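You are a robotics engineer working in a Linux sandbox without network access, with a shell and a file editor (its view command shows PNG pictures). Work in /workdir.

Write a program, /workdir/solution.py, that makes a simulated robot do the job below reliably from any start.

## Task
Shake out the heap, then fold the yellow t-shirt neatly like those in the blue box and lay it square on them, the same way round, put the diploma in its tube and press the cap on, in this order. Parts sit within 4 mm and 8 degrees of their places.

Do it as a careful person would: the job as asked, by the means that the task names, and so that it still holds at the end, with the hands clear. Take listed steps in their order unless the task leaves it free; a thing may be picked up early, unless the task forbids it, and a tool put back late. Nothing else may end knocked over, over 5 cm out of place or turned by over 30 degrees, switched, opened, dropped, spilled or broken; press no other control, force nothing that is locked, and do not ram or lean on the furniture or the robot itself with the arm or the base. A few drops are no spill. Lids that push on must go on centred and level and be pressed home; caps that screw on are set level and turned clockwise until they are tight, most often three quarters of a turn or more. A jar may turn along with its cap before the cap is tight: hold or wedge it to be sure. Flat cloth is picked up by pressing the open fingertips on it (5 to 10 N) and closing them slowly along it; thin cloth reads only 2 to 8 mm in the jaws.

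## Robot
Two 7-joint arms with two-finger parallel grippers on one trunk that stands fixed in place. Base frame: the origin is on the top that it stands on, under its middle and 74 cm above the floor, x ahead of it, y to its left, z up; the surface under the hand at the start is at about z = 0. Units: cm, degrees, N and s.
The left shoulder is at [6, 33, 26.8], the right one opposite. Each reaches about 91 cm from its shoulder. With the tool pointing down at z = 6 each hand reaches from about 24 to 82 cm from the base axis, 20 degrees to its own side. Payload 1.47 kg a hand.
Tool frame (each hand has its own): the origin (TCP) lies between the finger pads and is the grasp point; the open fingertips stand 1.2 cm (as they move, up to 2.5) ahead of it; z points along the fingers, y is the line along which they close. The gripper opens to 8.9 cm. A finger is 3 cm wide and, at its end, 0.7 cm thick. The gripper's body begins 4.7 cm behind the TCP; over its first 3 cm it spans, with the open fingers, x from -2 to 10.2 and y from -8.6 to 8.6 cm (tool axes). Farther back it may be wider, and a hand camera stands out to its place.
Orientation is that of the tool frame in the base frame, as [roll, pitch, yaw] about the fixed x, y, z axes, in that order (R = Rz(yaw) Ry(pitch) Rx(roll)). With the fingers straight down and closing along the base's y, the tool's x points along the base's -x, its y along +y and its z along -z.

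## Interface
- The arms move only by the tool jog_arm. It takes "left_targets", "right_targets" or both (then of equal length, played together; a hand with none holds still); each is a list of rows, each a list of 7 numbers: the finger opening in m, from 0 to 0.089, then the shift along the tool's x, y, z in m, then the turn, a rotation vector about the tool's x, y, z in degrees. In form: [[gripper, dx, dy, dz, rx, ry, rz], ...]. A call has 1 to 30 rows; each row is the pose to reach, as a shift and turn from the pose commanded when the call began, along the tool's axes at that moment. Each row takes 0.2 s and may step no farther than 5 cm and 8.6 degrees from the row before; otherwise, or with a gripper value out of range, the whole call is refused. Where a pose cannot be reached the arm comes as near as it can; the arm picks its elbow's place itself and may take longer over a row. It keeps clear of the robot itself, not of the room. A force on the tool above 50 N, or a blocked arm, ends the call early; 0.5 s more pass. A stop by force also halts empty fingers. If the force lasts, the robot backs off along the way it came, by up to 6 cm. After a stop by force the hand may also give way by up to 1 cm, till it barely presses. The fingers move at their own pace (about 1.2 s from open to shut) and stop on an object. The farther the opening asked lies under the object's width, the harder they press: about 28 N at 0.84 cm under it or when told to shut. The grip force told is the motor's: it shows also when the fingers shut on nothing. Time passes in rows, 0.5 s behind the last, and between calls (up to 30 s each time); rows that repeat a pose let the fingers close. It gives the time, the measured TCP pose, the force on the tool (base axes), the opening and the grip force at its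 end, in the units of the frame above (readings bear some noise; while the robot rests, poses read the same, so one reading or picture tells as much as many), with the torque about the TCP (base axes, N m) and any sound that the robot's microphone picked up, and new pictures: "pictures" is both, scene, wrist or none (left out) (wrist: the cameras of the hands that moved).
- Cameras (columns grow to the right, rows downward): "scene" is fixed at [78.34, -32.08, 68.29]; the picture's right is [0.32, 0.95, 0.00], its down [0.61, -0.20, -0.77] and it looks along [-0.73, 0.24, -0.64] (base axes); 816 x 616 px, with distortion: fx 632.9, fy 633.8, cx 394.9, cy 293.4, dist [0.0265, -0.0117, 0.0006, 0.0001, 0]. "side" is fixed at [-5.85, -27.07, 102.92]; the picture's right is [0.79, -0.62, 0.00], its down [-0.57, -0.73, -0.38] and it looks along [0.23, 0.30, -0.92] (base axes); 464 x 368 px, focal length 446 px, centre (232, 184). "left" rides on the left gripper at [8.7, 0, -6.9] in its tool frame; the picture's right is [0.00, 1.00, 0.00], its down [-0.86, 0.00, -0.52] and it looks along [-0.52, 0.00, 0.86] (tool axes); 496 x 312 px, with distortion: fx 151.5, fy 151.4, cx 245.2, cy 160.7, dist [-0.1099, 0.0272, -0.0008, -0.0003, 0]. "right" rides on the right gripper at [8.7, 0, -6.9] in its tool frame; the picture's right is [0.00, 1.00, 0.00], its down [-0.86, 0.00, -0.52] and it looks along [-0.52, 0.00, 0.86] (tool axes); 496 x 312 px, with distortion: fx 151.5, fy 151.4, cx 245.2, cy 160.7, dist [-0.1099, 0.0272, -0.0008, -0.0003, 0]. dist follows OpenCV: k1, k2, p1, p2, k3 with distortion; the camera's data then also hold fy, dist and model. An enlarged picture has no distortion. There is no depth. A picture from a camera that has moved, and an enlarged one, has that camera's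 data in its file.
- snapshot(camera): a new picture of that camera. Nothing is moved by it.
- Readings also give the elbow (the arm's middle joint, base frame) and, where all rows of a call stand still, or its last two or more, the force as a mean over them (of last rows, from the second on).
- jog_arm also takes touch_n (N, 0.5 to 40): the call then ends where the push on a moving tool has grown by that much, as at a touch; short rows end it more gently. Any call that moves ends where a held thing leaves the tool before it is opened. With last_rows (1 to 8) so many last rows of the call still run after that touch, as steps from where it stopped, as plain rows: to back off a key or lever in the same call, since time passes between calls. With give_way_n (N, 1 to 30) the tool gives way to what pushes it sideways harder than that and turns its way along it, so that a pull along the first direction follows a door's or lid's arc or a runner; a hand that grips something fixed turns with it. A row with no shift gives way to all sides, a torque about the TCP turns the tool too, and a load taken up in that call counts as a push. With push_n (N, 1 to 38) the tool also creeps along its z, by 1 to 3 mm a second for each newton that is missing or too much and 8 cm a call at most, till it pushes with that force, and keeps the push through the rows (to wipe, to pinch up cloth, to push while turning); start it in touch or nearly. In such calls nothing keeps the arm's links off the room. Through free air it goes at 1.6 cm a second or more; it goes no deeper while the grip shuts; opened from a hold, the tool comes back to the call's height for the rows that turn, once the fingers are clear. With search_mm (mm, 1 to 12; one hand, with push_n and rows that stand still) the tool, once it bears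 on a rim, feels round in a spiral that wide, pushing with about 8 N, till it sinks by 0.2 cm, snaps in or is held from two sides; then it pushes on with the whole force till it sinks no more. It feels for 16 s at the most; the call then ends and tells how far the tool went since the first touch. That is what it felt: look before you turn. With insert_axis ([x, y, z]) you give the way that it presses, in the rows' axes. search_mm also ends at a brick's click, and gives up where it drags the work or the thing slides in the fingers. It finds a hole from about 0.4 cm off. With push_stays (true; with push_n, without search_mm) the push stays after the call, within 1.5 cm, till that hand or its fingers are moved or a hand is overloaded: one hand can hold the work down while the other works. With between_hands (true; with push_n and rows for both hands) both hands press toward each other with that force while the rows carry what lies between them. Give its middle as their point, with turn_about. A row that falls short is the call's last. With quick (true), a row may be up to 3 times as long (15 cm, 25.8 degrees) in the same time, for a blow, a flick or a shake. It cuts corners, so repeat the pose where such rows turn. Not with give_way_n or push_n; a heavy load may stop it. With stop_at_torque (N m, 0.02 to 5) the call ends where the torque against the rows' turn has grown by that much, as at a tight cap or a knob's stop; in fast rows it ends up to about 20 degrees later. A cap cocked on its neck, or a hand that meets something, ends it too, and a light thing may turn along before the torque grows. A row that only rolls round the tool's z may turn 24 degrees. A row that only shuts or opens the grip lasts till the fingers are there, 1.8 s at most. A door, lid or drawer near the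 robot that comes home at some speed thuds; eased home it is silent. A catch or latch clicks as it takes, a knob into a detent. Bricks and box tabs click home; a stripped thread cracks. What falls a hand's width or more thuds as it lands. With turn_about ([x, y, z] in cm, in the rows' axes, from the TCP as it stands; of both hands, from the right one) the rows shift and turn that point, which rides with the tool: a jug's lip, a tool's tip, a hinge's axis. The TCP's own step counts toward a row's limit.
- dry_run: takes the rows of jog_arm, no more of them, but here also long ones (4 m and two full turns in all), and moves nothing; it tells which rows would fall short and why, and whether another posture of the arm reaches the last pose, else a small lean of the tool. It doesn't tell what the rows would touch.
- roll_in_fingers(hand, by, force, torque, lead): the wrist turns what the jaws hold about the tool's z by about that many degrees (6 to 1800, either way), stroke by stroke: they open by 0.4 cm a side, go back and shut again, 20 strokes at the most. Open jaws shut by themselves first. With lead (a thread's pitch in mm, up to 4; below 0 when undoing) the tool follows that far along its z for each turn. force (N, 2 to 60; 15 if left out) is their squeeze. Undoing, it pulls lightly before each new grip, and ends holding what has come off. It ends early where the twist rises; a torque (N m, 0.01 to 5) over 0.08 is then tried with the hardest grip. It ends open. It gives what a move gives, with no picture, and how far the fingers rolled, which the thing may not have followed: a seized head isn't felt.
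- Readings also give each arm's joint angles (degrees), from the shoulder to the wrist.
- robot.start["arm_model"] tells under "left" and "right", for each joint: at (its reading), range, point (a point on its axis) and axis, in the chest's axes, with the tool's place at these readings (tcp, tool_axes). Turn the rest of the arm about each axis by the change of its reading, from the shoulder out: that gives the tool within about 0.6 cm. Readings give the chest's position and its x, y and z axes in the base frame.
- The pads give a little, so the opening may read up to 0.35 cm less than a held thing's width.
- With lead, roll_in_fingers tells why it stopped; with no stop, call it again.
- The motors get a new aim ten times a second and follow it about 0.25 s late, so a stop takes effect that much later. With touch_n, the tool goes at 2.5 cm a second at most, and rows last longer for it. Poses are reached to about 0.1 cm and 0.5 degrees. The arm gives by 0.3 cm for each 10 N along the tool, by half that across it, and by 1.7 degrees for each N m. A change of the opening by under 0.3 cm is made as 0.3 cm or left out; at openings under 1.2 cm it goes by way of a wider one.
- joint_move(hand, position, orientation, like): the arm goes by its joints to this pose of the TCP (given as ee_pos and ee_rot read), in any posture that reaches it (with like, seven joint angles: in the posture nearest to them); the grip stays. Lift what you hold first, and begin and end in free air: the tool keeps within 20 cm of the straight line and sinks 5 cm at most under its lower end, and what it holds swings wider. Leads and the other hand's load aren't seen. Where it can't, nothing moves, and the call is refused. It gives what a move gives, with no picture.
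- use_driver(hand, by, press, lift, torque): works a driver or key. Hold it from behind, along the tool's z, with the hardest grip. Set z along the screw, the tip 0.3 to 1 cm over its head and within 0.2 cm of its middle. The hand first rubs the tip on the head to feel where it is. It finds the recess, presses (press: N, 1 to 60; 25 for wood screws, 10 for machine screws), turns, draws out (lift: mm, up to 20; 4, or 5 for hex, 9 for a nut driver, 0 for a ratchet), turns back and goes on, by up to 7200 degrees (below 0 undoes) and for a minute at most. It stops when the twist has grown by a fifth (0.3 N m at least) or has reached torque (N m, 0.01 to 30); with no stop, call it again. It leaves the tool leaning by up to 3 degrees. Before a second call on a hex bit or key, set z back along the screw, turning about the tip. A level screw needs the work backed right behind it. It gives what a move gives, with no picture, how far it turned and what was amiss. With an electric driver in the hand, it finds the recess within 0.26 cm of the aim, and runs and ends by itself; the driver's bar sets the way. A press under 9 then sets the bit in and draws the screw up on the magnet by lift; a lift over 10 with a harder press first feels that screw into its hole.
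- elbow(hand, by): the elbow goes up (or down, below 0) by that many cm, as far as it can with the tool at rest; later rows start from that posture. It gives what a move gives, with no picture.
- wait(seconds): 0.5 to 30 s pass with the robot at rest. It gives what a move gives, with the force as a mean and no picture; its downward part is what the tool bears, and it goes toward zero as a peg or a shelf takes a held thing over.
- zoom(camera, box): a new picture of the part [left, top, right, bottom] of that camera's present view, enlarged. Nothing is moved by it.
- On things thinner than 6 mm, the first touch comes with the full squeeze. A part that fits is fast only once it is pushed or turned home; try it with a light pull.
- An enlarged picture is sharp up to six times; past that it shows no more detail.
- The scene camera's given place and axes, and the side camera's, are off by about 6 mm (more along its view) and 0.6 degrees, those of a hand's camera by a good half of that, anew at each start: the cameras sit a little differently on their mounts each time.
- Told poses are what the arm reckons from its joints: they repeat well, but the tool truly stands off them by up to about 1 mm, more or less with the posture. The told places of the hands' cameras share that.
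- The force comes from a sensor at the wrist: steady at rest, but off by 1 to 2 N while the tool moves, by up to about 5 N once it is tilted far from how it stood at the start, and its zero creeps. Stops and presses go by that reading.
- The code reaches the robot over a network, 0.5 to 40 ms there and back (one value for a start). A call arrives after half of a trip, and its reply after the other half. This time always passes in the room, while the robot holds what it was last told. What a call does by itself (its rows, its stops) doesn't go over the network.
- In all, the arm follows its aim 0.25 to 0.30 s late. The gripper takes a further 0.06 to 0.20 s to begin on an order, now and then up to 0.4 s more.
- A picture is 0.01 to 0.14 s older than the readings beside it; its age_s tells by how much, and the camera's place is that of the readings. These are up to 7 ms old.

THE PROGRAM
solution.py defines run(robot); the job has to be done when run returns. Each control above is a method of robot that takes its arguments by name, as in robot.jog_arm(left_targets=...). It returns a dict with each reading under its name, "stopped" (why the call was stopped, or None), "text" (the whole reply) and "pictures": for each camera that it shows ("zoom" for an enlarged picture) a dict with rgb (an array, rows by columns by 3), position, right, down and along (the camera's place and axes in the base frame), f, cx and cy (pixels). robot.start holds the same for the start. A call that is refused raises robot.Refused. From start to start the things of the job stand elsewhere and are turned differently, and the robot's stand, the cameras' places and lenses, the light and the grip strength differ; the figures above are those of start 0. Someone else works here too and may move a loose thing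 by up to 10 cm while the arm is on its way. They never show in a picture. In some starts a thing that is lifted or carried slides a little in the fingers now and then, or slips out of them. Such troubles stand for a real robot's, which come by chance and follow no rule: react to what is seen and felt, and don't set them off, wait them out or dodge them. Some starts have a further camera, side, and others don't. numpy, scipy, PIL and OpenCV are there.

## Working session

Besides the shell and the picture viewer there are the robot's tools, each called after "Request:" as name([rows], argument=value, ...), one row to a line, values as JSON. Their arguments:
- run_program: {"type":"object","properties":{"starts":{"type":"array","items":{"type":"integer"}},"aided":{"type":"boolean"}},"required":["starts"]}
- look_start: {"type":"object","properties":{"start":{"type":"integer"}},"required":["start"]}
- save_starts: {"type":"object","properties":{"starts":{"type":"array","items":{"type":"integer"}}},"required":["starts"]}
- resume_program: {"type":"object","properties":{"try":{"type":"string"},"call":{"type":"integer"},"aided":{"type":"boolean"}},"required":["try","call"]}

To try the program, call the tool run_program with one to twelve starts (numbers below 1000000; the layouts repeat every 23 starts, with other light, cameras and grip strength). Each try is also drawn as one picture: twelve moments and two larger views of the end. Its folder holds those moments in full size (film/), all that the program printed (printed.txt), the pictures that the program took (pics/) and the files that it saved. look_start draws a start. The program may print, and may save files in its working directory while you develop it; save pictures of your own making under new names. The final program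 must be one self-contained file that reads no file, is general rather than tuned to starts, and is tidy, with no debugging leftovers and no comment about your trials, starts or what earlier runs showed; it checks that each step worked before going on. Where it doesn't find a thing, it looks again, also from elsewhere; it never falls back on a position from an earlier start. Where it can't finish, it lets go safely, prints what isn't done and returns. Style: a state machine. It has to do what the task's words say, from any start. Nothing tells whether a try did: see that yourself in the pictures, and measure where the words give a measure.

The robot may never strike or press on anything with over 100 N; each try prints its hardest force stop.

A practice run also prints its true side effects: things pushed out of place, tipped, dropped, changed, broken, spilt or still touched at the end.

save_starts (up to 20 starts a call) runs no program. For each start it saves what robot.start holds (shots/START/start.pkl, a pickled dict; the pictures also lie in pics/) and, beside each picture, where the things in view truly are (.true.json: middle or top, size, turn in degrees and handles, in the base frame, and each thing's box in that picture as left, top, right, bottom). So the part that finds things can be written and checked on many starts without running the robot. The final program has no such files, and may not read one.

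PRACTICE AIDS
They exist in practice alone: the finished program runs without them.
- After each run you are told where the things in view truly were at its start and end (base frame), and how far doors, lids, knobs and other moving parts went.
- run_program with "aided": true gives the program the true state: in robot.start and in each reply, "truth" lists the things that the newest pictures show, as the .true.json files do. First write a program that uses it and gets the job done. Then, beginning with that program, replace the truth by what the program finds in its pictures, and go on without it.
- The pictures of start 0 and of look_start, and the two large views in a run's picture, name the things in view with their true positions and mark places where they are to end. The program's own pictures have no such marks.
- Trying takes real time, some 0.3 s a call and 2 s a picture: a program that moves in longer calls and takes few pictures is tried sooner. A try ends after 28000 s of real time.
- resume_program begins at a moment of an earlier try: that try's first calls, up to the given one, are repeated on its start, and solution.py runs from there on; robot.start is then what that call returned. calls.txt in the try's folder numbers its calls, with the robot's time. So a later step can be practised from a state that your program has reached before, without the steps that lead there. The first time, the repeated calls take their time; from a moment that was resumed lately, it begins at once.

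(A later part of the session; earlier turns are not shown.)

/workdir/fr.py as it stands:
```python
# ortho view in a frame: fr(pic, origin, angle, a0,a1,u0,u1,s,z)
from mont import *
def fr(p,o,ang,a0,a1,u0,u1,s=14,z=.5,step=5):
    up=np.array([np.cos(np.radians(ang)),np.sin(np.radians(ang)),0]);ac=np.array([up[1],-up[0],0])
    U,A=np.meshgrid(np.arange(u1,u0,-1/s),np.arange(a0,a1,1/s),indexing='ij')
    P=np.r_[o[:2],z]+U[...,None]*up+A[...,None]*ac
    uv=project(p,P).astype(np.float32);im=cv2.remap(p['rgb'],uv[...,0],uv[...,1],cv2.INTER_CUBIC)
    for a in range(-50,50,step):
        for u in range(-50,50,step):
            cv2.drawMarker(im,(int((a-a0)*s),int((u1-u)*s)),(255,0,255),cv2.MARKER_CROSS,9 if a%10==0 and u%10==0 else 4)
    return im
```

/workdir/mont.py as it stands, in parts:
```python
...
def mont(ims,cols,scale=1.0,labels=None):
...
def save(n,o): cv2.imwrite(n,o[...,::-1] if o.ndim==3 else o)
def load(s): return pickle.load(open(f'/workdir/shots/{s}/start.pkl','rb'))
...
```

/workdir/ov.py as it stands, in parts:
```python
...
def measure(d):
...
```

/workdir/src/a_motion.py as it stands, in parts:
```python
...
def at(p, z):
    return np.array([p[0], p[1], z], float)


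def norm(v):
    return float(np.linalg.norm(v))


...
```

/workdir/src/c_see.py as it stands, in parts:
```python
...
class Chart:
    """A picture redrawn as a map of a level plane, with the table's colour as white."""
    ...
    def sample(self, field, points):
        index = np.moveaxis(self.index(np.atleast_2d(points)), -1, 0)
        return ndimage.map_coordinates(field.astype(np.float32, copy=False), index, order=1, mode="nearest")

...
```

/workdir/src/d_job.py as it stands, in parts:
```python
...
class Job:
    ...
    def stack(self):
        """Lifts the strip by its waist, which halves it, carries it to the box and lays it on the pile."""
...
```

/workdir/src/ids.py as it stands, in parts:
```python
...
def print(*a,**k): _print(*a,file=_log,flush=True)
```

Request:
run_program(starts=[69,70,71,72,73,74,75,76,77,78,79,80])

```text
start 69: the program ran to its end; ended at 299 s after 127 calls; force stops 0; side effects: none; picture: runs/025_start69/film.png
truly, at the start (base frame, cm): yellow t-shirt middle [17.8, -11.0, 3.2], its own corners (two of the hem, then the upper outer ends) [[9.9, -11.5, 0.2], [17.1, -10.6, 0.1], [22.7, -20.8, 0.1], [12.3, -3.3, 0.1]], the middle of its top edge [26.2, -13.2, 0.5], 20% lying open; rolled diploma middle [41.0, -18.4, 8.0], turned 0.0 degrees; gold tube cap middle [41.0, -26.9, 1.6], turned 0.0 degrees; blue diploma tube middle [41.0, -9.9, 8.5], turned 0.0 degrees; diploma board middle [41.0, -17.9, 2.3], turned 0.0 degrees
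truly, at the end (base frame, cm): yellow t-shirt middle [-23.0, -11.6, 6.2], its own corners (two of the hem, then the upper outer ends) [[-31.9, -4.9, 4.8], [-22.6, -1.6, 6.4], [-25.3, -8.5, 5.7], [-24.4, -9.5, 6.1]], the middle of its top edge [-28.7, -2.2, 4.7], 27% lying open; rolled diploma middle [41.0, -9.9, 8.4], turned 2.0 degrees; gold tube cap middle [41.1, -9.9, 16.1], turned 2.0 degrees; blue diploma tube middle [41.1, -9.9, 8.5], turned 2.0 degrees; diploma board middle [41.0, -17.9, 2.3], turned 0.0 degrees; tea towel middle [34.2, 29.2, 2.5], its own corners [[36.4, 26.7, 0.2], [31.9, 42.9, 0.0], [39.7, 35.0, 1.2], [39.0, 15.2, 0.1]], 17% lying open

start 70: the program ran to its end; ended at 291 s after 125 calls; force stops 0; side effects: none; picture: runs/025_start70/film.png
truly, at the start (base frame, cm): yellow t-shirt middle [17.2, -12.8, 3.2], its own corners (two of the hem, then the upper outer ends) [[25.1, -12.4, 0.2], [17.9, -13.3, 0.1], [12.2, -3.0, 0.1], [22.7, -20.5, 0.1]], the middle of its top edge [8.8, -10.6, 0.5], 20% lying open; rolled diploma middle [41.0, -18.4, 8.0], turned 0.0 degrees; gold tube cap middle [41.0, -26.9, 1.6], turned 0.0 degrees; blue diploma tube middle [41.0, -9.9, 8.5], turned 0.0 degrees; diploma board middle [41.0, -17.9, 2.3], turned 0.0 degrees
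truly, at the end (base frame, cm): yellow t-shirt middle [-23.3, -13.2, 6.4], its own corners (two of the hem, then the upper outer ends) [[-29.1, -6.7, 5.1], [-23.9, -4.8, 5.4], [-25.8, -8.2, 6.3], [-20.6, -9.6, 7.3]], the middle of its top edge [-27.5, -4.1, 4.7], 25% lying open; rolled diploma middle [41.1, -10.0, 8.4], turned -12.0 degrees; gold tube cap middle [41.1, -9.9, 16.1], turned 4.0 degrees; blue diploma tube middle [41.1, -9.9, 8.5], turned 2.0 degrees; diploma board middle [41.0, -17.9, 2.3], turned 0.0 degrees; tea towel middle [34.2, 29.2, 2.5], its own corners [[36.4, 26.7, 0.2], [31.9, 42.9, 0.0], [39.7, 35.0, 1.2], [39.0, 15.0, 0.1]], 17% lying open

start 71: the program ran to its end; ended at 277 s after 127 calls; force stops 0; side effects: none; picture: runs/025_start71/film.png
truly, at the start (base frame, cm): yellow t-shirt middle [17.2, -12.8, 3.2], its own corners (two of the hem, then the upper outer ends) [[25.1, -12.4, 0.2], [17.9, -13.3, 0.1], [12.2, -3.0, 0.1], [22.7, -20.5, 0.1]], the middle of its top edge [8.8, -10.6, 0.5], 20% lying open; rolled diploma middle [41.0, -18.4, 8.0], turned 0.0 degrees; gold tube cap middle [41.0, -26.9, 1.6], turned 0.0 degrees; blue diploma tube middle [41.0, -9.9, 8.5], turned 0.0 degrees; diploma board middle [41.0, -17.9, 2.3], turned 0.0 degrees
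truly, at the end (base frame, cm): yellow t-shirt middle [-23.9, -18.3, 6.0], its own corners (two of the hem, then the upper outer ends) [[-32.5, -10.5, 5.9], [-22.8, -6.1, 5.0], [-28.7, -15.3, 5.9], [-21.7, -15.0, 5.7]], the middle of its top edge [-26.6, -8.1, 4.9], 27% lying open; rolled diploma middle [41.0, -9.9, 8.4], turned 3.0 degrees; gold tube cap middle [41.1, -9.9, 16.1], turned 3.0 degrees; blue diploma tube middle [41.1, -9.9, 8.5], turned 3.0 degrees; tea towel middle [34.2, 29.2, 2.6], its own corners [[36.4, 26.7, 0.2], [31.9, 42.9, 0.0], [39.7, 35.0, 1.2], [39.0, 15.2, 0.1]], 17% lying open; diploma board middle [41.0, -17.9, 2.3], turned 0.0 degrees

start 72: the program ran to its end; ended at 288 s after 127 calls; force stops 0; side effects: none; picture: runs/025_start72/film.png
truly, at the start (base frame, cm): yellow t-shirt middle [17.2, -12.8, 3.2], its own corners (two of the hem, then the upper outer ends) [[25.1, -12.4, 0.2], [17.9, -13.3, 0.1], [12.2, -3.0, 0.1], [22.7, -20.5, 0.1]], the middle of its top edge [8.8, -10.6, 0.5], 20% lying open; rolled diploma middle [41.0, -18.4, 8.0], turned 0.0 degrees; gold tube cap middle [41.0, -26.9, 1.6], turned 0.0 degrees; blue diploma tube middle [41.0, -9.9, 8.5], turned 0.0 degrees; diploma board middle [41.0, -17.9, 2.3], turned 0.0 degrees
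truly, at the end (base frame, cm): yellow t-shirt middle [-23.2, -20.0, 6.3], its own corners (two of the hem, then the upper outer ends) [[-26.6, -9.0, 5.2], [-18.4, -13.0, 5.6], [-23.1, -17.1, 6.0], [-20.3, -17.5, 6.8]], the middle of its top edge [-20.4, -9.1, 4.7], 25% lying open; rolled diploma middle [41.1, -9.9, 8.4], turned 1.0 degrees; gold tube cap middle [41.1, -9.9, 16.1], turned 2.0 degrees; blue diploma tube middle [41.1, -9.9, 8.5], turned 1.0 degrees; diploma board middle [41.0, -17.9, 2.3], turned 0.0 degrees; tea towel middle [34.2, 29.2, 2.5], its own corners [[36.4, 26.7, 0.2], [31.9, 42.9, 0.0], [39.7, 35.0, 1.1], [38.9, 15.0, 0.1]], 17% lying open

start 73: the program ran to its end; ended at 291 s after 127 calls; force stops 0; side effects: none; picture: runs/025_start73/film.png
truly, at the start (base frame, cm): yellow t-shirt middle [17.8, -11.0, 3.2], its own corners (two of the hem, then the upper outer ends) [[9.9, -11.5, 0.2], [17.1, -10.6, 0.1], [22.7, -20.8, 0.1], [12.3, -3.3, 0.1]], the middle of its top edge [26.2, -13.2, 0.5], 20% lying open; rolled diploma middle [41.0, -18.4, 8.0], turned 0.0 degrees; gold tube cap middle [41.0, -26.9, 1.6], turned 0.0 degrees; blue diploma tube middle [41.0, -9.9, 8.5], turned 0.0 degrees; diploma board middle [41.0, -17.9, 2.3], turned 0.0 degrees; tea towel middle [34.2, 29.2, 2.6], its own corners [[36.4, 26.7, 0.2], [31.9, 42.9, 0.0], [39.6, 35.1, 1.2], [39.0, 15.2, 0.1]], 17% lying open
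truly, at the end (base frame, cm): yellow t-shirt middle [-22.8, -15.8, 6.1], its own corners (two of the hem, then the upper outer ends) [[-28.5, -7.6, 5.6], [-21.7, -5.2, 5.1], [-25.3, -12.9, 6.1], [-23.4, -11.8, 6.1]], the middle of its top edge [-27.0, -6.0, 4.7], 25% lying open; rolled diploma middle [41.1, -9.8, 8.4], turned 2.0 degrees; gold tube cap middle [41.2, -9.8, 16.1], turned 2.0 degrees; blue diploma tube middle [41.2, -9.8, 8.5], turned 2.0 degrees; diploma board middle [41.0, -17.9, 2.3], turned 0.0 degrees; tea towel middle [34.2, 29.2, 2.5], its own corners [[36.4, 26.7, 0.2], [31.9, 42.9, 0.0], [39.6, 35.0, 1.1], [38.9, 15.0, 0.1]], 17% lying open

start 74: the program ran to its end; ended at 296 s after 127 calls; force stops 0; side effects: none; picture: runs/025_start74/film.png
truly, at the start (base frame, cm): yellow t-shirt middle [17.8, -11.0, 3.2], its own corners (two of the hem, then the upper outer ends) [[9.9, -11.5, 0.2], [17.1, -10.6, 0.1], [22.7, -20.8, 0.1], [12.3, -3.3, 0.1]], the middle of its top edge [26.2, -13.2, 0.5], 20% lying open; rolled diploma middle [41.0, -18.4, 8.0], turned 0.0 degrees; gold tube cap middle [41.0, -26.9, 1.6], turned 0.0 degrees; blue diploma tube middle [41.0, -9.9, 8.5], turned 0.0 degrees; diploma board middle [41.0, -17.9, 2.3], turned 0.0 degrees
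truly, at the end (base frame, cm): yellow t-shirt middle [-23.2, -19.6, 6.3], its own corners (two of the hem, then the upper outer ends) [[-26.1, -15.0, 5.5], [-23.2, -12.1, 5.5], [-26.7, -15.7, 5.9], [-21.9, -14.1, 7.0]], the middle of its top edge [-26.6, -9.0, 4.7], 26% lying open; rolled diploma middle [41.0, -9.9, 8.4], turned -1.0 degrees; gold tube cap middle [41.0, -9.9, 16.1], turned 2.0 degrees; blue diploma tube middle [41.0, -9.9, 8.5], turned 0.0 degrees; tea towel middle [34.2, 29.1, 2.5], its own corners [[36.4, 26.7, 0.2], [31.9, 42.9, 0.0], [39.7, 34.8, 0.8], [38.9, 15.0, 0.1]], 17% lying open; diploma board middle [41.0, -17.9, 2.3], turned 0.0 degrees

start 75: the program ran to its end; ended at 273 s after 126 calls; force stops 0; side effects: none; picture: runs/025_start75/film.png
truly, at the start (base frame, cm): yellow t-shirt middle [17.2, -12.8, 3.2], its own corners (two of the hem, then the upper outer ends) [[25.1, -12.4, 0.2], [17.9, -13.3, 0.1], [12.2, -3.0, 0.1], [22.7, -20.5, 0.1]], the middle of its top edge [8.8, -10.6, 0.5], 20% lying open; rolled diploma middle [41.0, -18.4, 8.0], turned 0.0 degrees; gold tube cap middle [41.0, -26.9, 1.6], turned 0.0 degrees; blue diploma tube middle [41.0, -9.9, 8.5], turned 0.0 degrees; diploma board middle [41.0, -17.9, 2.3], turned 0.0 degrees
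truly, at the end (base frame, cm): yellow t-shirt middle [-27.0, -17.3, 6.5], its own corners (two of the hem, then the upper outer ends) [[-28.0, -8.6, 5.8], [-24.0, -9.0, 5.7], [-27.8, -11.2, 7.0], [-22.4, -14.6, 7.0]], the middle of its top edge [-26.0, -7.1, 4.8], 25% lying open; rolled diploma middle [41.0, -9.9, 8.4], turned 2.0 degrees; gold tube cap middle [41.1, -9.9, 16.1], turned 4.0 degrees; blue diploma tube middle [41.1, -9.9, 8.5], turned 3.0 degrees; diploma board middle [41.0, -17.9, 2.3], turned 0.0 degrees; tea towel middle [34.2, 29.2, 2.5], its own corners [[36.4, 26.7, 0.2], [31.9, 42.9, 0.0], [39.7, 35.0, 1.1], [39.0, 15.1, 0.1]], 17% lying open

start 76: the program ran to its end; ended at 302 s after 127 calls; force stops 0; side effects: none; picture: runs/025_start76/film.png
truly, at the start (base frame, cm): yellow t-shirt middle [17.8, -11.0, 3.2], its own corners (two of the hem, then the upper outer ends) [[9.9, -11.5, 0.2], [17.1, -10.6, 0.1], [22.7, -20.8, 0.1], [12.3, -3.3, 0.1]], the middle of its top edge [26.2, -13.2, 0.5], 20% lying open; rolled diploma middle [41.0, -18.4, 8.0], turned 0.0 degrees; gold tube cap middle [41.0, -26.9, 1.6], turned 0.0 degrees; blue diploma tube middle [41.0, -9.9, 8.5], turned 0.0 degrees; diploma board middle [41.0, -17.9, 2.3], turned 0.0 degrees
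truly, at the end (base frame, cm): yellow t-shirt middle [-24.1, -15.9, 6.4], its own corners (two of the hem, then the upper outer ends) [[-29.4, -6.7, 5.5], [-19.5, -7.5, 6.7], [-27.1, -12.2, 6.2], [-22.3, -14.2, 7.0]], the middle of its top edge [-22.9, -5.2, 5.0], 26% lying open; rolled diploma middle [41.1, -9.8, 8.4], turned 2.0 degrees; gold tube cap middle [41.1, -9.9, 16.1], turned 3.0 degrees; blue diploma tube middle [41.1, -9.9, 8.5], turned 2.0 degrees; tea towel middle [34.2, 29.2, 2.5], its own corners [[36.4, 26.7, 0.2], [31.9, 42.9, 0.0], [39.6, 34.9, 0.8], [38.9, 15.1, 0.1]], 17% lying open; diploma board middle [41.0, -17.9, 2.3], turned 0.0 degrees

start 77: the program ran to its end; ended at 284 s after 126 calls; force stops 0; side effects: none; picture: runs/025_start77/film.png
truly, at the start (base frame, cm): yellow t-shirt middle [17.2, -12.8, 3.2], its own corners (two of the hem, then the upper outer ends) [[25.1, -12.4, 0.2], [17.9, -13.3, 0.1], [12.2, -3.0, 0.1], [22.7, -20.5, 0.1]], the middle of its top edge [8.8, -10.6, 0.5], 20% lying open; rolled diploma middle [41.0, -18.4, 8.0], turned 0.0 degrees; gold tube cap middle [41.0, -26.9, 1.6], turned 0.0 degrees; blue diploma tube middle [41.0, -9.9, 8.5], turned 0.0 degrees; diploma board middle [41.0, -17.9, 2.3], turned 0.0 degrees
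truly, at the end (base frame, cm): yellow t-shirt middle [-25.8, -20.9, 6.4], its own corners (two of the hem, then the upper outer ends) [[-31.4, -13.6, 5.5], [-23.6, -13.0, 6.4], [-24.7, -14.4, 6.3], [-24.1, -19.9, 7.0]], the middle of its top edge [-25.1, -9.7, 4.7], 24% lying open; rolled diploma middle [41.0, -9.8, 8.4], turned 2.0 degrees; gold tube cap middle [41.1, -9.9, 16.1], turned 3.0 degrees; blue diploma tube middle [41.1, -9.9, 8.5], turned 2.0 degrees; diploma board middle [41.0, -17.9, 2.3], turned 0.0 degrees; tea towel middle [34.2, 29.2, 2.5], its own corners [[36.4, 26.7, 0.2], [31.9, 42.9, 0.0], [39.7, 35.0, 1.1], [39.0, 15.0, 0.1]], 17% lying open

start 78: the program ran to its end; ended at 271 s after 129 calls; force stops 0; side effects: none; picture: runs/025_start78/film.png
truly, at the start (base frame, cm): yellow t-shirt middle [17.2, -12.8, 3.2], its own corners (two of the hem, then the upper outer ends) [[25.1, -12.4, 0.2], [17.9, -13.3, 0.1], [12.2, -3.0, 0.1], [22.7, -20.5, 0.1]], the middle of its top edge [8.8, -10.6, 0.5], 20% lying open; rolled diploma middle [41.0, -18.4, 8.0], turned 0.0 degrees; gold tube cap middle [41.0, -26.9, 1.6], turned 0.0 degrees; blue diploma tube middle [41.0, -9.9, 8.5], turned 0.0 degrees; diploma board middle [41.0, -17.9, 2.3], turned 0.0 degrees
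truly, at the end (base frame, cm): yellow t-shirt middle [-23.2, -17.0, 6.1], its own corners (two of the hem, then the upper outer ends) [[-25.0, -8.5, 5.9], [-20.7, -7.9, 5.6], [-25.9, -13.9, 6.2], [-20.9, -14.0, 6.3]], the middle of its top edge [-20.4, -6.2, 4.7], 26% lying open; rolled diploma middle [41.2, -9.9, 8.4], turned 0.0 degrees; gold tube cap middle [41.1, -9.9, 16.1], turned 1.0 degrees; blue diploma tube middle [41.1, -9.9, 8.5], turned 1.0 degrees; tea towel middle [34.2, 29.2, 2.5], its own corners [[36.4, 26.7, 0.2], [31.9, 42.9, 0.0], [39.6, 35.0, 1.1], [39.0, 15.0, 0.1]], 17% lying open; diploma board middle [41.0, -17.9, 2.3], turned 0.0 degrees

start 79: the program ran to its end; ended at 303 s after 125 calls; force stops 0; side effects: none; picture: runs/025_start79/film.png
truly, at the start (base frame, cm): yellow t-shirt middle [17.8, -11.0, 3.2], its own corners (two of the hem, then the upper outer ends) [[9.9, -11.5, 0.2], [17.1, -10.6, 0.1], [22.7, -20.8, 0.1], [12.3, -3.3, 0.1]], the middle of its top edge [26.2, -13.2, 0.5], 20% lying open; rolled diploma middle [41.0, -18.4, 8.0], turned 0.0 degrees; gold tube cap middle [41.0, -26.9, 1.6], turned 0.0 degrees; blue diploma tube middle [41.0, -9.9, 8.5], turned 0.0 degrees; diploma board middle [41.0, -17.9, 2.3], turned 0.0 degrees; tea towel middle [34.2, 29.2, 2.6], its own corners [[36.4, 26.7, 0.2], [31.9, 42.9, 0.0], [39.6, 35.1, 1.2], [39.0, 15.2, 0.1]], 17% lying open
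truly, at the end (base frame, cm): yellow t-shirt middle [-28.4, -14.1, 6.5], its own corners (two of the hem, then the upper outer ends) [[-29.8, -6.0, 6.9], [-27.0, -6.6, 5.4], [-30.1, -9.2, 7.6], [-25.1, -9.6, 7.5]], the middle of its top edge [-28.6, -3.5, 4.7], 25% lying open; rolled diploma middle [41.0, -9.9, 8.4], turned 3.0 degrees; gold tube cap middle [41.1, -9.9, 16.1], turned 2.0 degrees; blue diploma tube middle [41.1, -9.9, 8.5], turned 2.0 degrees; tea towel middle [34.2, 29.1, 2.5], its own corners [[36.4, 26.7, 0.2], [31.9, 42.9, 0.0], [39.6, 34.8, 0.9], [39.0, 15.0, 0.1]], 17% lying open; diploma board middle [41.0, -17.9, 2.3], turned 0.0 degrees

start 80: the program ran to its end; ended at 322 s after 132 calls; force stops 0; side effects: none; picture: runs/025_start80/film.png
truly, at the start (base frame, cm): yellow t-shirt middle [17.8, -11.0, 3.2], its own corners (two of the hem, then the upper outer ends) [[9.9, -11.5, 0.2], [17.1, -10.6, 0.1], [22.7, -20.8, 0.1], [12.3, -3.3, 0.1]], the middle of its top edge [26.2, -13.2, 0.5], 20% lying open; rolled diploma middle [41.0, -18.4, 8.0], turned 0.0 degrees; gold tube cap middle [41.0, -26.9, 1.6], turned 0.0 degrees; blue diploma tube middle [41.0, -9.9, 8.5], turned 0.0 degrees; diploma board middle [41.0, -17.9, 2.3], turned 0.0 degrees
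truly, at the end (base frame, cm): yellow t-shirt middle [-23.9, -19.7, 6.3], its own corners (two of the hem, then the upper outer ends) [[-24.3, -13.3, 5.2], [-20.8, -12.2, 4.9], [-30.2, -13.7, 6.3], [-21.2, -17.6, 7.6]], the middle of its top edge [-20.6, -8.8, 4.8], 25% lying open; rolled diploma middle [41.0, -9.9, 8.4], turned 1.0 degrees; gold tube cap middle [41.0, -9.9, 16.1], turned 1.0 degrees; blue diploma tube middle [41.0, -9.9, 8.5], turned 1.0 degrees; tea towel middle [34.2, 29.1, 2.4], its own corners [[36.4, 26.7, 0.2], [31.9, 42.9, 0.0], [39.6, 34.7, 0.7], [39.0, 15.1, 0.1]], 17% lying open; diploma board middle [41.0, -17.9, 2.3], turned 0.0 degrees
```

```bash
cd /workdir; cp solution.py src/final_025.txt; python ov.py 025; for d in runs/025*; do echo $d $(cat $d/printed.txt); done; cat ov.py
```

```text
025_start69    L  1.1  0.7 -0.2 R  1.7  1.6  0.9 ends  1.0  1.0 ang  1.1 dsize  1.2  1.5 out 0.8 collar -0.6 star -0.2 -0.2
025_start70    L  0.8  0.8 -0.0 R  1.7  1.0  0.3 ends  0.6  1.1 ang  0.5 dsize  0.8  1.2 out 1.2 collar  0.0 star  0.3 -0.5
025_start71    L  1.7  1.5  0.5 R  1.8  1.0  0.0 ends  0.5  1.0 ang  0.0 dsize  1.3  1.0 out 1.2 collar  1.2 star  0.9 -0.8
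025_start72    L  0.0 -0.1  0.2 R  0.5  0.5  0.1 ends  0.4  1.8 ang -1.5 dsize -0.2  1.5 out 0.5 collar  0.6 star  0.9 -1.1
025_start73    L  0.5  0.3 -0.1 R  0.0  0.1 -0.3 ends  0.8  1.0 ang  1.4 dsize -0.2  1.3 out 0.4 collar  0.1 star -0.0 -0.2
025_start74    L  0.1  0.1 -0.3 R  1.2  0.7  0.1 ends  0.8  1.2 ang -0.6 dsize  0.1  1.6 out 0.8 collar  0.1 star  0.3  0.3
025_start75    L  1.2  1.0  0.5 R  0.7  0.7 -0.4 ends  0.4  0.6 ang -1.1 dsize  0.5  0.5 out 0.7 collar -0.7 star -0.9 -0.3
025_start76    L  1.2  0.9 -0.1 R  1.3  1.1 -0.3 ends  1.3  0.3 ang -1.4 dsize  0.8  1.1 out 1.0 collar  1.7 star  0.1 -0.6
025_start77    L  0.2  0.1  0.0 R  0.3  0.3 -0.4 ends  0.2  1.4 ang -1.9 dsize -0.3  1.1 out 0.6 collar  1.2 star  1.2 -0.2
025_start78    L  0.6  0.9 -0.4 R  0.8  0.5  0.2 ends  0.3  1.5 ang -1.3 dsize  0.2  1.3 out 1.0 collar  0.4 star  1.5 -0.7
025_start79    L  0.9  1.0  0.0 R  0.3 -0.2 -0.6 ends  0.8  0.9 ang -0.2 dsize -0.0  1.4 out 0.7 collar -0.3 star  0.1 -0.1
025_start80    L  0.1 -0.0 -0.3 R  0.5  0.4 -0.2 ends  0.7  1.4 ang -0.6 dsize -0.3  1.6 out 0.5 collar  1.6 star  2.0  0.2
median [0.7, 0.8, -0.0, 0.8, 0.6, -0.1, 0.6, 1.1, -0.6, 0.1, 1.3, 0.8, 0.2, 0.3, -0.3]
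runs/025_start69
runs/025_start70
runs/025_start71
runs/025_start72
runs/025_start73
runs/025_start74
runs/025_start75
runs/025_start76
runs/025_start77
runs/025_start78
runs/025_start79
runs/025_start80
# ov.py runs... : outline of the finished pile against the pile before, from the run's pictures alone
import sys,glob,json,re,os
from mont import *
from fr import fr
G={};exec(''.join(open(f'src/{n}.py').read() for n in('a_motion','c_see','c_shirt')),G);globals().update({k:G[k] for k in('Chart','Garment','Frame','table_colour','at','azimuth','wrap')})
def top(p,white,z):
    c=Chart(p,white,at(p['position'],z),28,8)
    for m in c.cloth():
        g=Garment(c,m);ar=c.morph(m,cv2.MORPH_DILATE,3)&~m
        if g.star is not None and c.blue[ar].mean()>.3: return g
def measure(d):
    Z=[(f,json.load(open(f[:-4]+'.json'))['position']) for f in sorted(glob.glob(d+'/pics/*_zoom.png'))]
    white=table_colour(loadpic(Z[0][0]));z=[f for f,p in Z if p[0]<-8]
    if len(z)<2: return
    a=top(loadpic(z[0]),white,4.6);p=loadpic(z[-1]);b=top(p,white,5.6)
    if b is None: return
    P,S=a.box(azimuth(a.cells.mean(0)-a.star));F,S2=b.box(P.angle)
    x,y=P.local(b.edge);rows=[(np.abs(y-u)<3.4) for u in(7,0,-7)]
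    X,Y=F.local(b.edge)
    return dict(P=P,p=p,left=[-x[r].min()-S[0]/2 for r in rows],right=[x[r].max()-S[0]/2 for r in rows],ends=[y.max()-S[1]/2,-y.min()-S[1]/2],ang=wrap(F.angle-P.angle),size=S2-S,
      out=max(np.abs(X).max()-S2[0]/2,np.abs(Y).max()-S2[1]/2),collar=F.local(b.collar(F.angle))[0],star=np.subtract(P.local(b.star),P.local(a.star)))
if __name__=='__main__':
  A=[];ims=[];lab=[]
  for run in sys.argv[1:]:
    for d in sorted(glob.glob(f'runs/{run}_start*'),key=lambda d:int(d.split('start')[1])):
        m=measure(d);lab.append(d.split('start')[1])
        if not m: print(d[5:],'-');ims.append(np.zeros((300,300,3),np.uint8));continue
        v=np.r_[m['left'],m['right'],m['ends'],m['ang'],m['size'],m['out'],m['collar'],m['star']];A.append(v)
        print('%-14s L %4.1f %4.1f %4.1f R %4.1f %4.1f %4.1f ends %4.1f %4.1f ang %4.1f dsize %4.1f %4.1f out %3.1f collar %4.1f star %4.1f %4.1f'%(d[5:],*v))
        ims.append(cv2.resize(fr(m['p'],m['P'].origin,m['P'].angle,-16,16,-16,16,14,5.6),(300,300),interpolation=cv2.INTER_AREA))
  print('median',np.median(A,0).round(1).tolist());save('v/a.png',mont(ims,6,1,lab))
```

View /workdir/v/a.png

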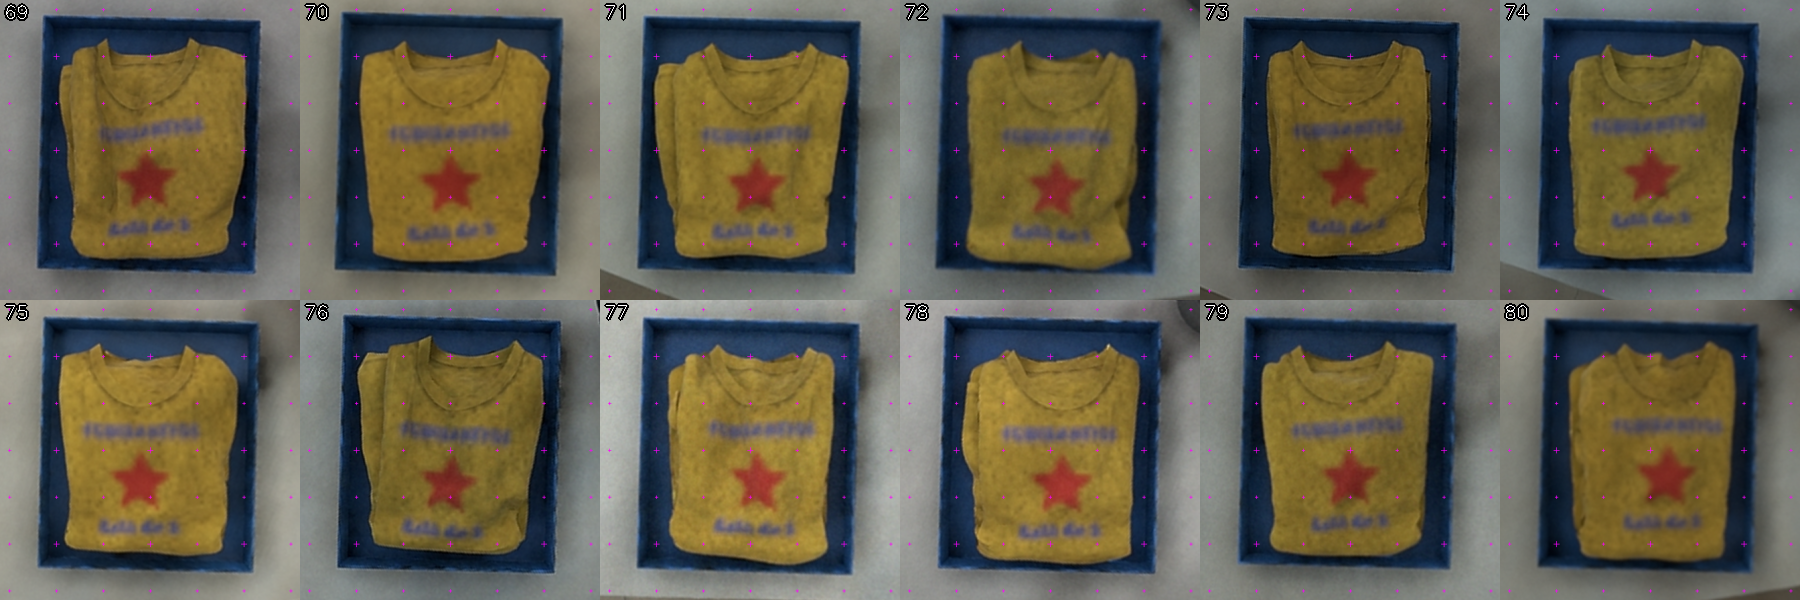

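```bash
cd /workdir; python - <<'E'
import glob,json
seen=set()
for f in sorted(glob.glob('shots/*/pics/*.true.json')+glob.glob('runs/024*/pics/*.true.json')):
    j=json.load(open(f));T=j if isinstance(j,list) else j.get('things',j)
    for t in T:
        k=(t['name'],str(t.get('size')))
        if k not in seen and len([1 for s in seen if s[0]==t['name']])<4: seen.add(k);print(f,{a:b for a,b in t.items() if a!='box'})
E
ls runs/025_start80 runs/025_start80/film; grep -h "truth" runs/0*/log.txt | grep -i size | tail -12 | cut -c1-300
```

```text
shots/0/pics/000_left.true.json {'name': 'yellow t-shirt', 'centre': [17.8, -11.0, 3.2], 'corners': [[22.5, -22.7, 0.8], [27.6, -15.4, 0.2], [10.7, -1.0, 0.4], [7.7, -5.9, 0.4]], 'top_z': 11.1, 'own_corners': [[9.9, -11.5, 0.2], [17.1, -10.6, 0.1], [22.7, -20.8, 0.1], [12.3, -3.3, 0.1]], 'lies_open': 0.2, 'neck': [26.2, -13.2, 0.5]}
shots/0/pics/000_left.true.json {'name': 'rolled diploma', 'centre': [41.0, -18.4, 8.0], 'size': [2.7, 2.7, 14.8], 'yaw': 0.0, 'tilt': 0, 'foot_top_z': [0.6, 15.4]}
shots/0/pics/000_left.true.json {'name': 'gold tube cap', 'centre': [41.0, -26.9, 1.6], 'size': [4.4, 4.4, 1.9], 'yaw': 0.0, 'tilt': 0, 'foot_top_z': [0.6, 2.5]}
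shots/0/pics/000_left.true.json {'name': 'blue diploma tube', 'centre': [41.0, -9.9, 8.5], 'size': [4.2, 4.2, 15.7], 'yaw': 0.0, 'tilt': 0, 'foot_top_z': [0.6, 16.3]}
shots/0/pics/000_left.true.json {'name': 'diploma board', 'centre': [41.0, -17.9, 2.3], 'size': [12.0, 26.0, 4.6], 'yaw': 0.0, 'tilt': 0, 'foot_top_z': [0.0, 4.6]}
shots/23/pics/000_left.true.json {'name': 'tea towel', 'centre': [34.2, 29.2, 2.6], 'corners': [[30.5, 18.5, 1.7], [41.5, 16.7, 0.4], [36.1, 40.9, 1.7], [31.9, 42.9, 0.0]], 'top_z': 8.0, 'own_corners': [[36.4, 26.7, 0.2], [31.9, 42.9, 0.0], [39.6, 35.1, 1.2], [39.0, 15.2, 0.1]], 'lies_open': 0.17}
runs/025_start80:
calls.txt
film
film.png
pics
printed.txt
solution.py

runs/025_start80/film:
00_0s.png
01_20s.png
02_36s.png
03_51s.png
04_87s.png
05_123s.png
06_139s.png
07_168s.png
08_206s.png
09_247s.png
10_274s.png
11_322s.png
```

```bash
cd /workdir; cat > big.py <<'E'
import sys
from ov import *
ims=[];lab=[]
for k in sys.argv[2:]:
    m=measure(f'runs/{sys.argv[1]}_start{k}');c=Chart(m['p'],np.ones(3)*170,at(m['P'].origin,5.6),18,20)
    a,u=np.meshgrid(np.arange(-11.25,11.25,.05),np.arange(14,-14,-.05));P=m['P'](a,u)
    o=np.stack([c.sample(c.rgb[...,i],P) for i in range(3)],-1);o=np.ascontiguousarray(np.clip((o/np.percentile(o[...,0],90))**1.6*235,0,255).astype(np.uint8))
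    for x in(-8.5,-6,0,6,8.5):
        for y in(-10.5,-5,0,5,10.5): cv2.drawMarker(o,(int(225+20*x),int(280-20*y)),(0,255,255),cv2.MARKER_CROSS,7)
    ims.append(o);lab.append(k)
save('v/a.png',mont(ims,4,1,lab))
E
python big.py 025 80 77 78 72 76 74 73 71
```

```text
(no output)
```

View /workdir/v/a.png

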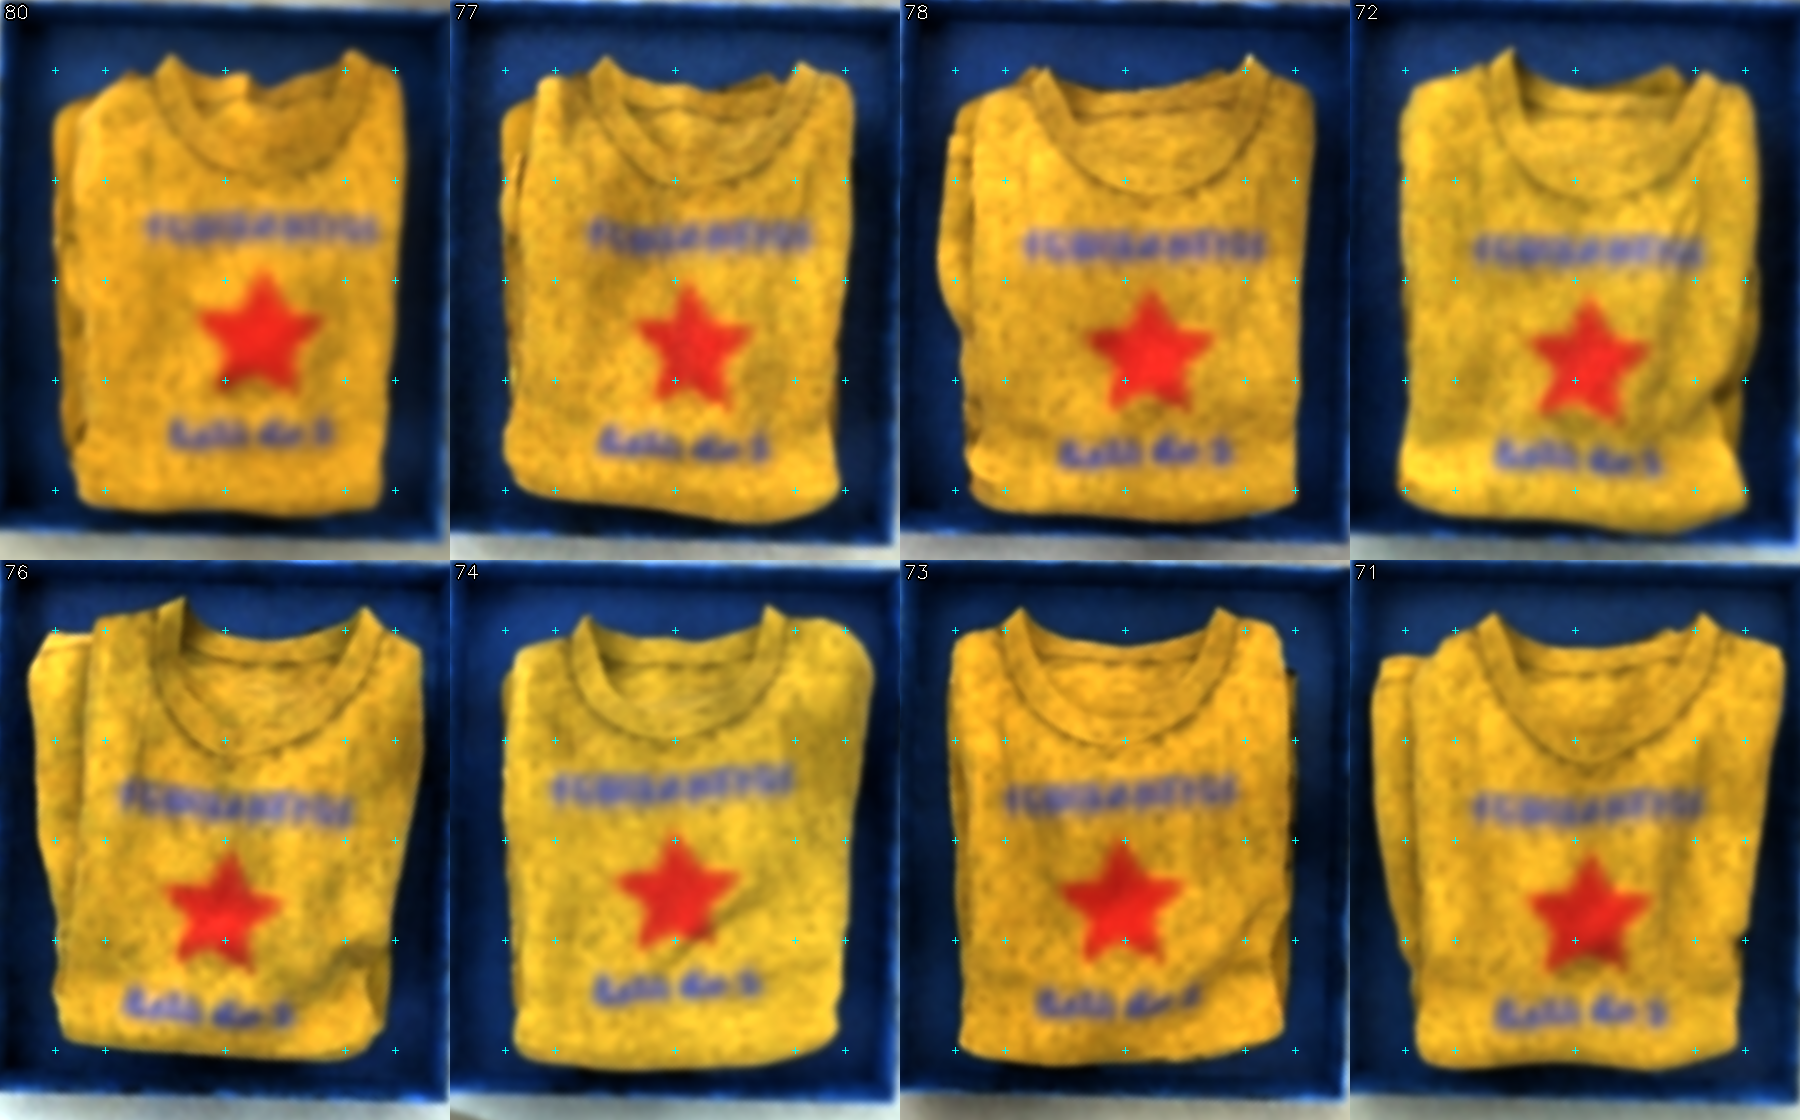

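View /workdir/runs/025_start80/film.png

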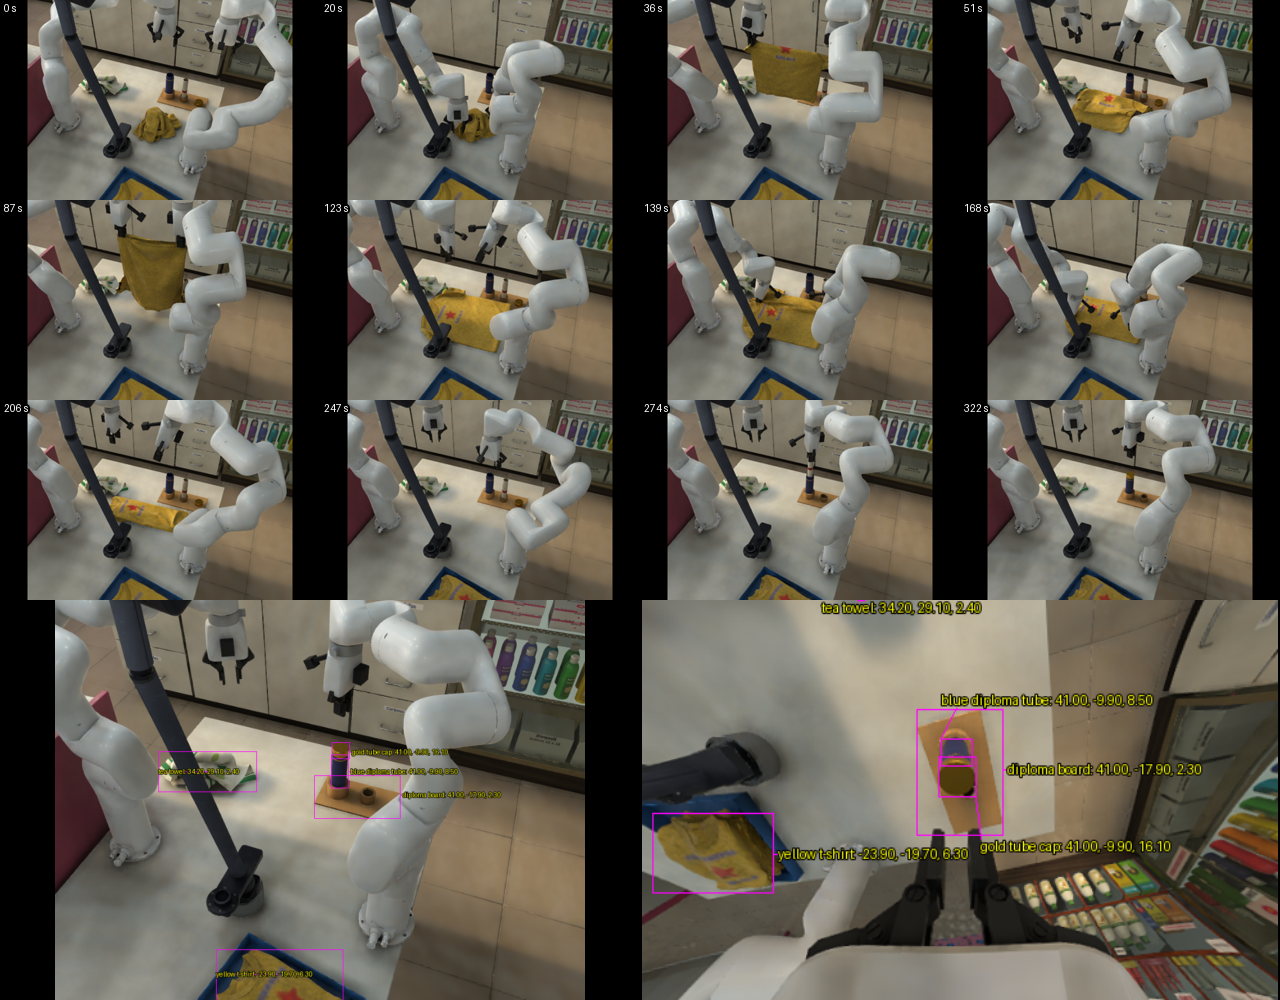

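```bash
cd /workdir; head -c 1500 runs/025_start80/calls.txt; echo; grep -h "truth {" runs/0*/log.txt | python -c "
import sys,numpy as np
for l in sys.stdin:
    t=eval(l.split('truth',1)[1])
    if t['centre'][0]<-10:
        c=np.array(t['corners']);print(t['centre'],np.linalg.norm((c-np.roll(c,1,0))[:,:2],axis=1).round(1),t['top_z'],t['lies_open'])
" | tail -12
```

```text
1 3.0 s joint_move
2 7.2 s joint_move
3 9.8 s jog_arm
4 9.8 s snapshot
5 9.8 s zoom
6 12.8 s jog_arm
7 12.8 s snapshot
8 12.8 s zoom
9 15.9 s jog_arm
10 15.9 s snapshot
11 15.9 s zoom
12 20.2 s jog_arm
13 28.6 s jog_arm
14 31.3 s jog_arm
15 36.0 s jog_arm
16 36.0 s snapshot
17 39.4 s jog_arm
18 41.5 s jog_arm
19 44.9 s jog_arm
20 46.3 s jog_arm
21 50.7 s jog_arm
22 50.8 s snapshot
23 50.8 s zoom
24 68.3 s jog_arm
25 69.9 s jog_arm
26 71.1 s elbow
27 72.5 s jog_arm
28 80.6 s jog_arm
29 83.6 s jog_arm
30 85.5 s jog_arm
31 86.8 s jog_arm
32 101.1 s jog_arm
33 102.7 s elbow
34 107.4 s jog_arm
35 108.5 s jog_arm
36 110.7 s jog_arm
37 122.6 s jog_arm
38 124.6 s jog_arm
39 124.6 s snapshot
40 124.6 s zoom
41 126.5 s joint_move
42 130.9 s jog_arm
43 139.1 s jog_arm
44 141.2 s jog_arm
45 150.4 s jog_arm
46 153.3 s jog_arm
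47 157.3 s jog_arm
48 158.5 s jog_arm
49 160.1 s jog_arm
50 163.0 s jog_arm
51 163.0 s snapshot
52 163.0 s zoom
53 167.9 s jog_arm
54 176.3 s jog_arm
55 178.9 s jog_arm
56 182.2 s jog_arm
57 183.4 s jog_arm
58 184.9 s jog_arm
59 188.7 s jog_arm
60 188.7 s snapshot
61 188.7 s zoom
62 191.8 s jog_arm
63 191.8 s snapshot
64 191.8 s zoom
65 193.8 s elbow
66 198.0 s jog_arm
67 198.0 s snapshot
68 198.0 s zoom
69 205.7 s elbow
70 210.6 s jog_arm
71 216.2 s jog_arm
72 219.1 s jog_arm
73 225.1 s jog_arm
74 230.5 s jog_arm
75 231.9 s jog_arm
76 233.4 s elbow
77 235.9 s jog_arm
78 242.0 s jog_arm
79 242.0 s snapshot
80 242.0 s zoom
81 246.5 s jog_arm
82 246.5 s snapshot
83 246
```

```bash
cd /workdir; for f in a_motion b_hands c_see c_shirt d_job; do awk -v f=$f 'length>120 && !/# DEV/{print f":"NR":"$0}' src/$f.py; done
```

```text
b_hands:64:    return 1 + int(max(max((norm(d[:3]) + 0.045 * norm(d[4:6])) / shift, (abs(d[3]) + norm(d[4:6])) / angle) for d in changes))
b_hands:105:        twist = -arm.mirror * np.degrees(branch.q[6]) - wrap(azimuth(goal.tip - arm.base) - azimuth(before[:3] - arm.base))
b_hands:106:        sides = [before[3] + wrap(twist + side - before[3]) - twist for side in goal.sides] or [branch.way[-1].side + goal.spin]
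b_hands:121:            return [[replace(b, way=b.way + b.way[-1:], balls=arm.balls(b.q[None], b.way[-1].pose[6]))] for b in branches]
b_hands:125:            for lift, q, extra in [(False, branch.q, goal.poise * sag), (True, raised, 2.0)][:1 + (goal.poise * sag > 1.2)]:
b_hands:183:                now[h], slant = goal.poses(np.broadcast_to(first[..., 3:6], turns.shape) if goal.steady else turns, point.pose[6])
b_hands:193:        return poses, np.hstack([np.maximum(0, 2.8 - margins) + 2 * np.maximum(0, 1.8 - margins), *costs]), margins.min(1)
b_hands:205:            steps = [np.linalg.solve(slopes @ slopes.T + damping * unit, slopes @ errors[0]) for damping in 4.0 ** np.arange(7)]
b_hands:212:        return [{h: replace(point, pose=new[h][best]) for h, point in points.items()} for points, new in zip(way, poses)], room[best]
b_hands:246:            rise = {h: Goal(at(tip + inward * (tip[0] > -6) * (MIDDLE - tip), 13), max(5, self.opening[h]), play=20, drift=3,
b_hands:266:                via[h] = Goal(at(place, max(place[2], 21)), sides=goal.sides if dice.random() < 0.5 else (), play=60, drift=6)
b_hands:353:            self.follow([{h: Waypoint(np.r_[pose[:6], self.opening[h]], 0) for h, pose in row.items()} for row in rows[::2][::-1]], 3)
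c_shirt:54:            top = np.where(np.abs(across - middle - spots[:, None]) < 0.2, up, 0).max(1) + np.interp(np.abs(spots), *NECKLINE)
c_shirt:69:        if abs(length - LENGTH + 0.5) > 3.5 or abs(aside + 0.5) > 2 or abs(up + STAR_DROP) > 3 or abs(wrap(spine.angle - angle)) > 15:
c_shirt:106:        return min((misfit + doubt * (abs(wrap(end.angle - expected)) > 30 + 5 * doubt), end.angle) for end, _, misfit in ends)
c_shirt:118:        return [Grip(frame(across, self.reach(frame, across) - 1.1), frame.angle, 3.4) for across in (inset - half, half - inset)]
c_shirt:180:    bare = chart.morph(chart.yellow & ~ink(chart, cloth, 0.12), cv2.MORPH_ERODE, 1.5) & (np.abs(x) < 8) & (np.abs(y + 10) < 4.5)
d_job:13:# The least opening that the jaws show with one layer of cloth pinched, with both of a hem, of the body, and with a side under it.
d_job:99:            return find_lying_diploma(Chart(self.look(at(place, 42), reach, (20, 60, -20)), self.white, at(place, 1.5), reach, 8))
d_job:101:        rough = next(filter(None, (seen_from(self.found[TUBE][:2] + shift, 24) for shift in [(0, -10), (-18, -8), (0, 14)])), None)
d_job:111:                                  for route in self.hands.routes_to({"right": Goal(above + rise * UP, OPEN, (side,), give=0)}, 2))
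d_job:197:            self.hands.play({h: [pose * np.r_[[1] * 6, share] + np.r_[0.7 * UP, 0, 0, 0, 0] for share in (0, 0, 1, 1, 1)]
d_job:215:            return [{h: Goal(at(grip.spot + 0.25 * (site(6, -2) - middle), 16), 0, play=40) for h, grip in grips.items()},
d_job:217:                    pair(site(6, -3, height), site.angle, half, spin=spin / 2, play=40), *later(heading(site.angle - spin - 90))]
d_job:236:        return [{h: replace(goal, tip=goal.tip + far * heading(outward[h]) + rise * UP, opening=opening, spin=0, drift=1)
d_job:250:        return self.hands.move(*({"right": Waypoint(np.r_[place, self.hands.pose("right")[3:]], 0)} for place in places), **options)
d_job:260:        """Holds at the ends of the lying diploma that tip it upright; the other end may rest on the rim of its socket."""
d_job:273:            goals = [Goal(grip.tip, steady=True), Goal(at(grip.tip, place[2]), thing.width - thing.squeeze, steady=True),
d_job:275:            return ([*route, *({"right": goal} for goal in goals)] for route in self.hands.routes_to({"right": above}, 4))
d_job:353:            pairs = [sorted(grips, key=lambda grip: -grip.spot @ site.up) for grips in shirt.far_grips(self.let_go_at)[:4]]
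d_job:357:        path = [(5.5, hang + 10, 0.98), (7, hang + 4, 0.96), (4.8, hang - 2.5, 0.95), (-0.5, hang - 8, 0.92), (-8.5, hang - 19, 0.82)]
d_job:369:        """Lets a shirt that has slipped from one hand hang from the other, and lays it out down to its farthest corner."""
d_job:374:                        for up, z, tilt in [(-5, 42, 5), (-22, 53, 35), (-16, 45, 25), (0, 27, 0), (19, 7, -15), (24, 2, -20)]]
d_job:385:        pairs = [sorted(shirt.end_grips(self.hem_toward, inset), key=lambda grip: -grip.spot @ heading(site.angle - off))
d_job:390:            path = [(0, 45, 0), (8, 46, 0), (22.5, 45, 20), (21, 40.5, 20), (14, 35, 20), (0, 22, 15), (-13, 7, 0), (-19, 1, 0)]
d_job:419:                         tilt=tilt * heading(outward), drift=0.7) for h, (across, up) in spots.items()} for back, z, tilt in path]
d_job:448:            (hang + drag, hang + 3, 57), (hang + drag, hang, 54), (hang / 2 + 0.7 * drag, hang / 2 + 0.8, 50), (4, 4.8, 47), (0, 1.3, 44)]]
d_job:484:        if max(overhang, *abs(size - self.pile_size)) < 2.5 and abs(frame.angle - self.pile.angle) < 8 and frame.local(top.star)[1] < 0:
d_job:491:        above = {"right": Goal(edge(0, overhang + 2.6, PILE_TOP + 7), 4.0, (edge.angle, edge.angle + 180), play=10, give=15)}
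d_job:517:            holds = self.tipping_holds([Frame(end(0, length / 2 - below), end.angle) for end in (lying, lying.turned(180))])
```

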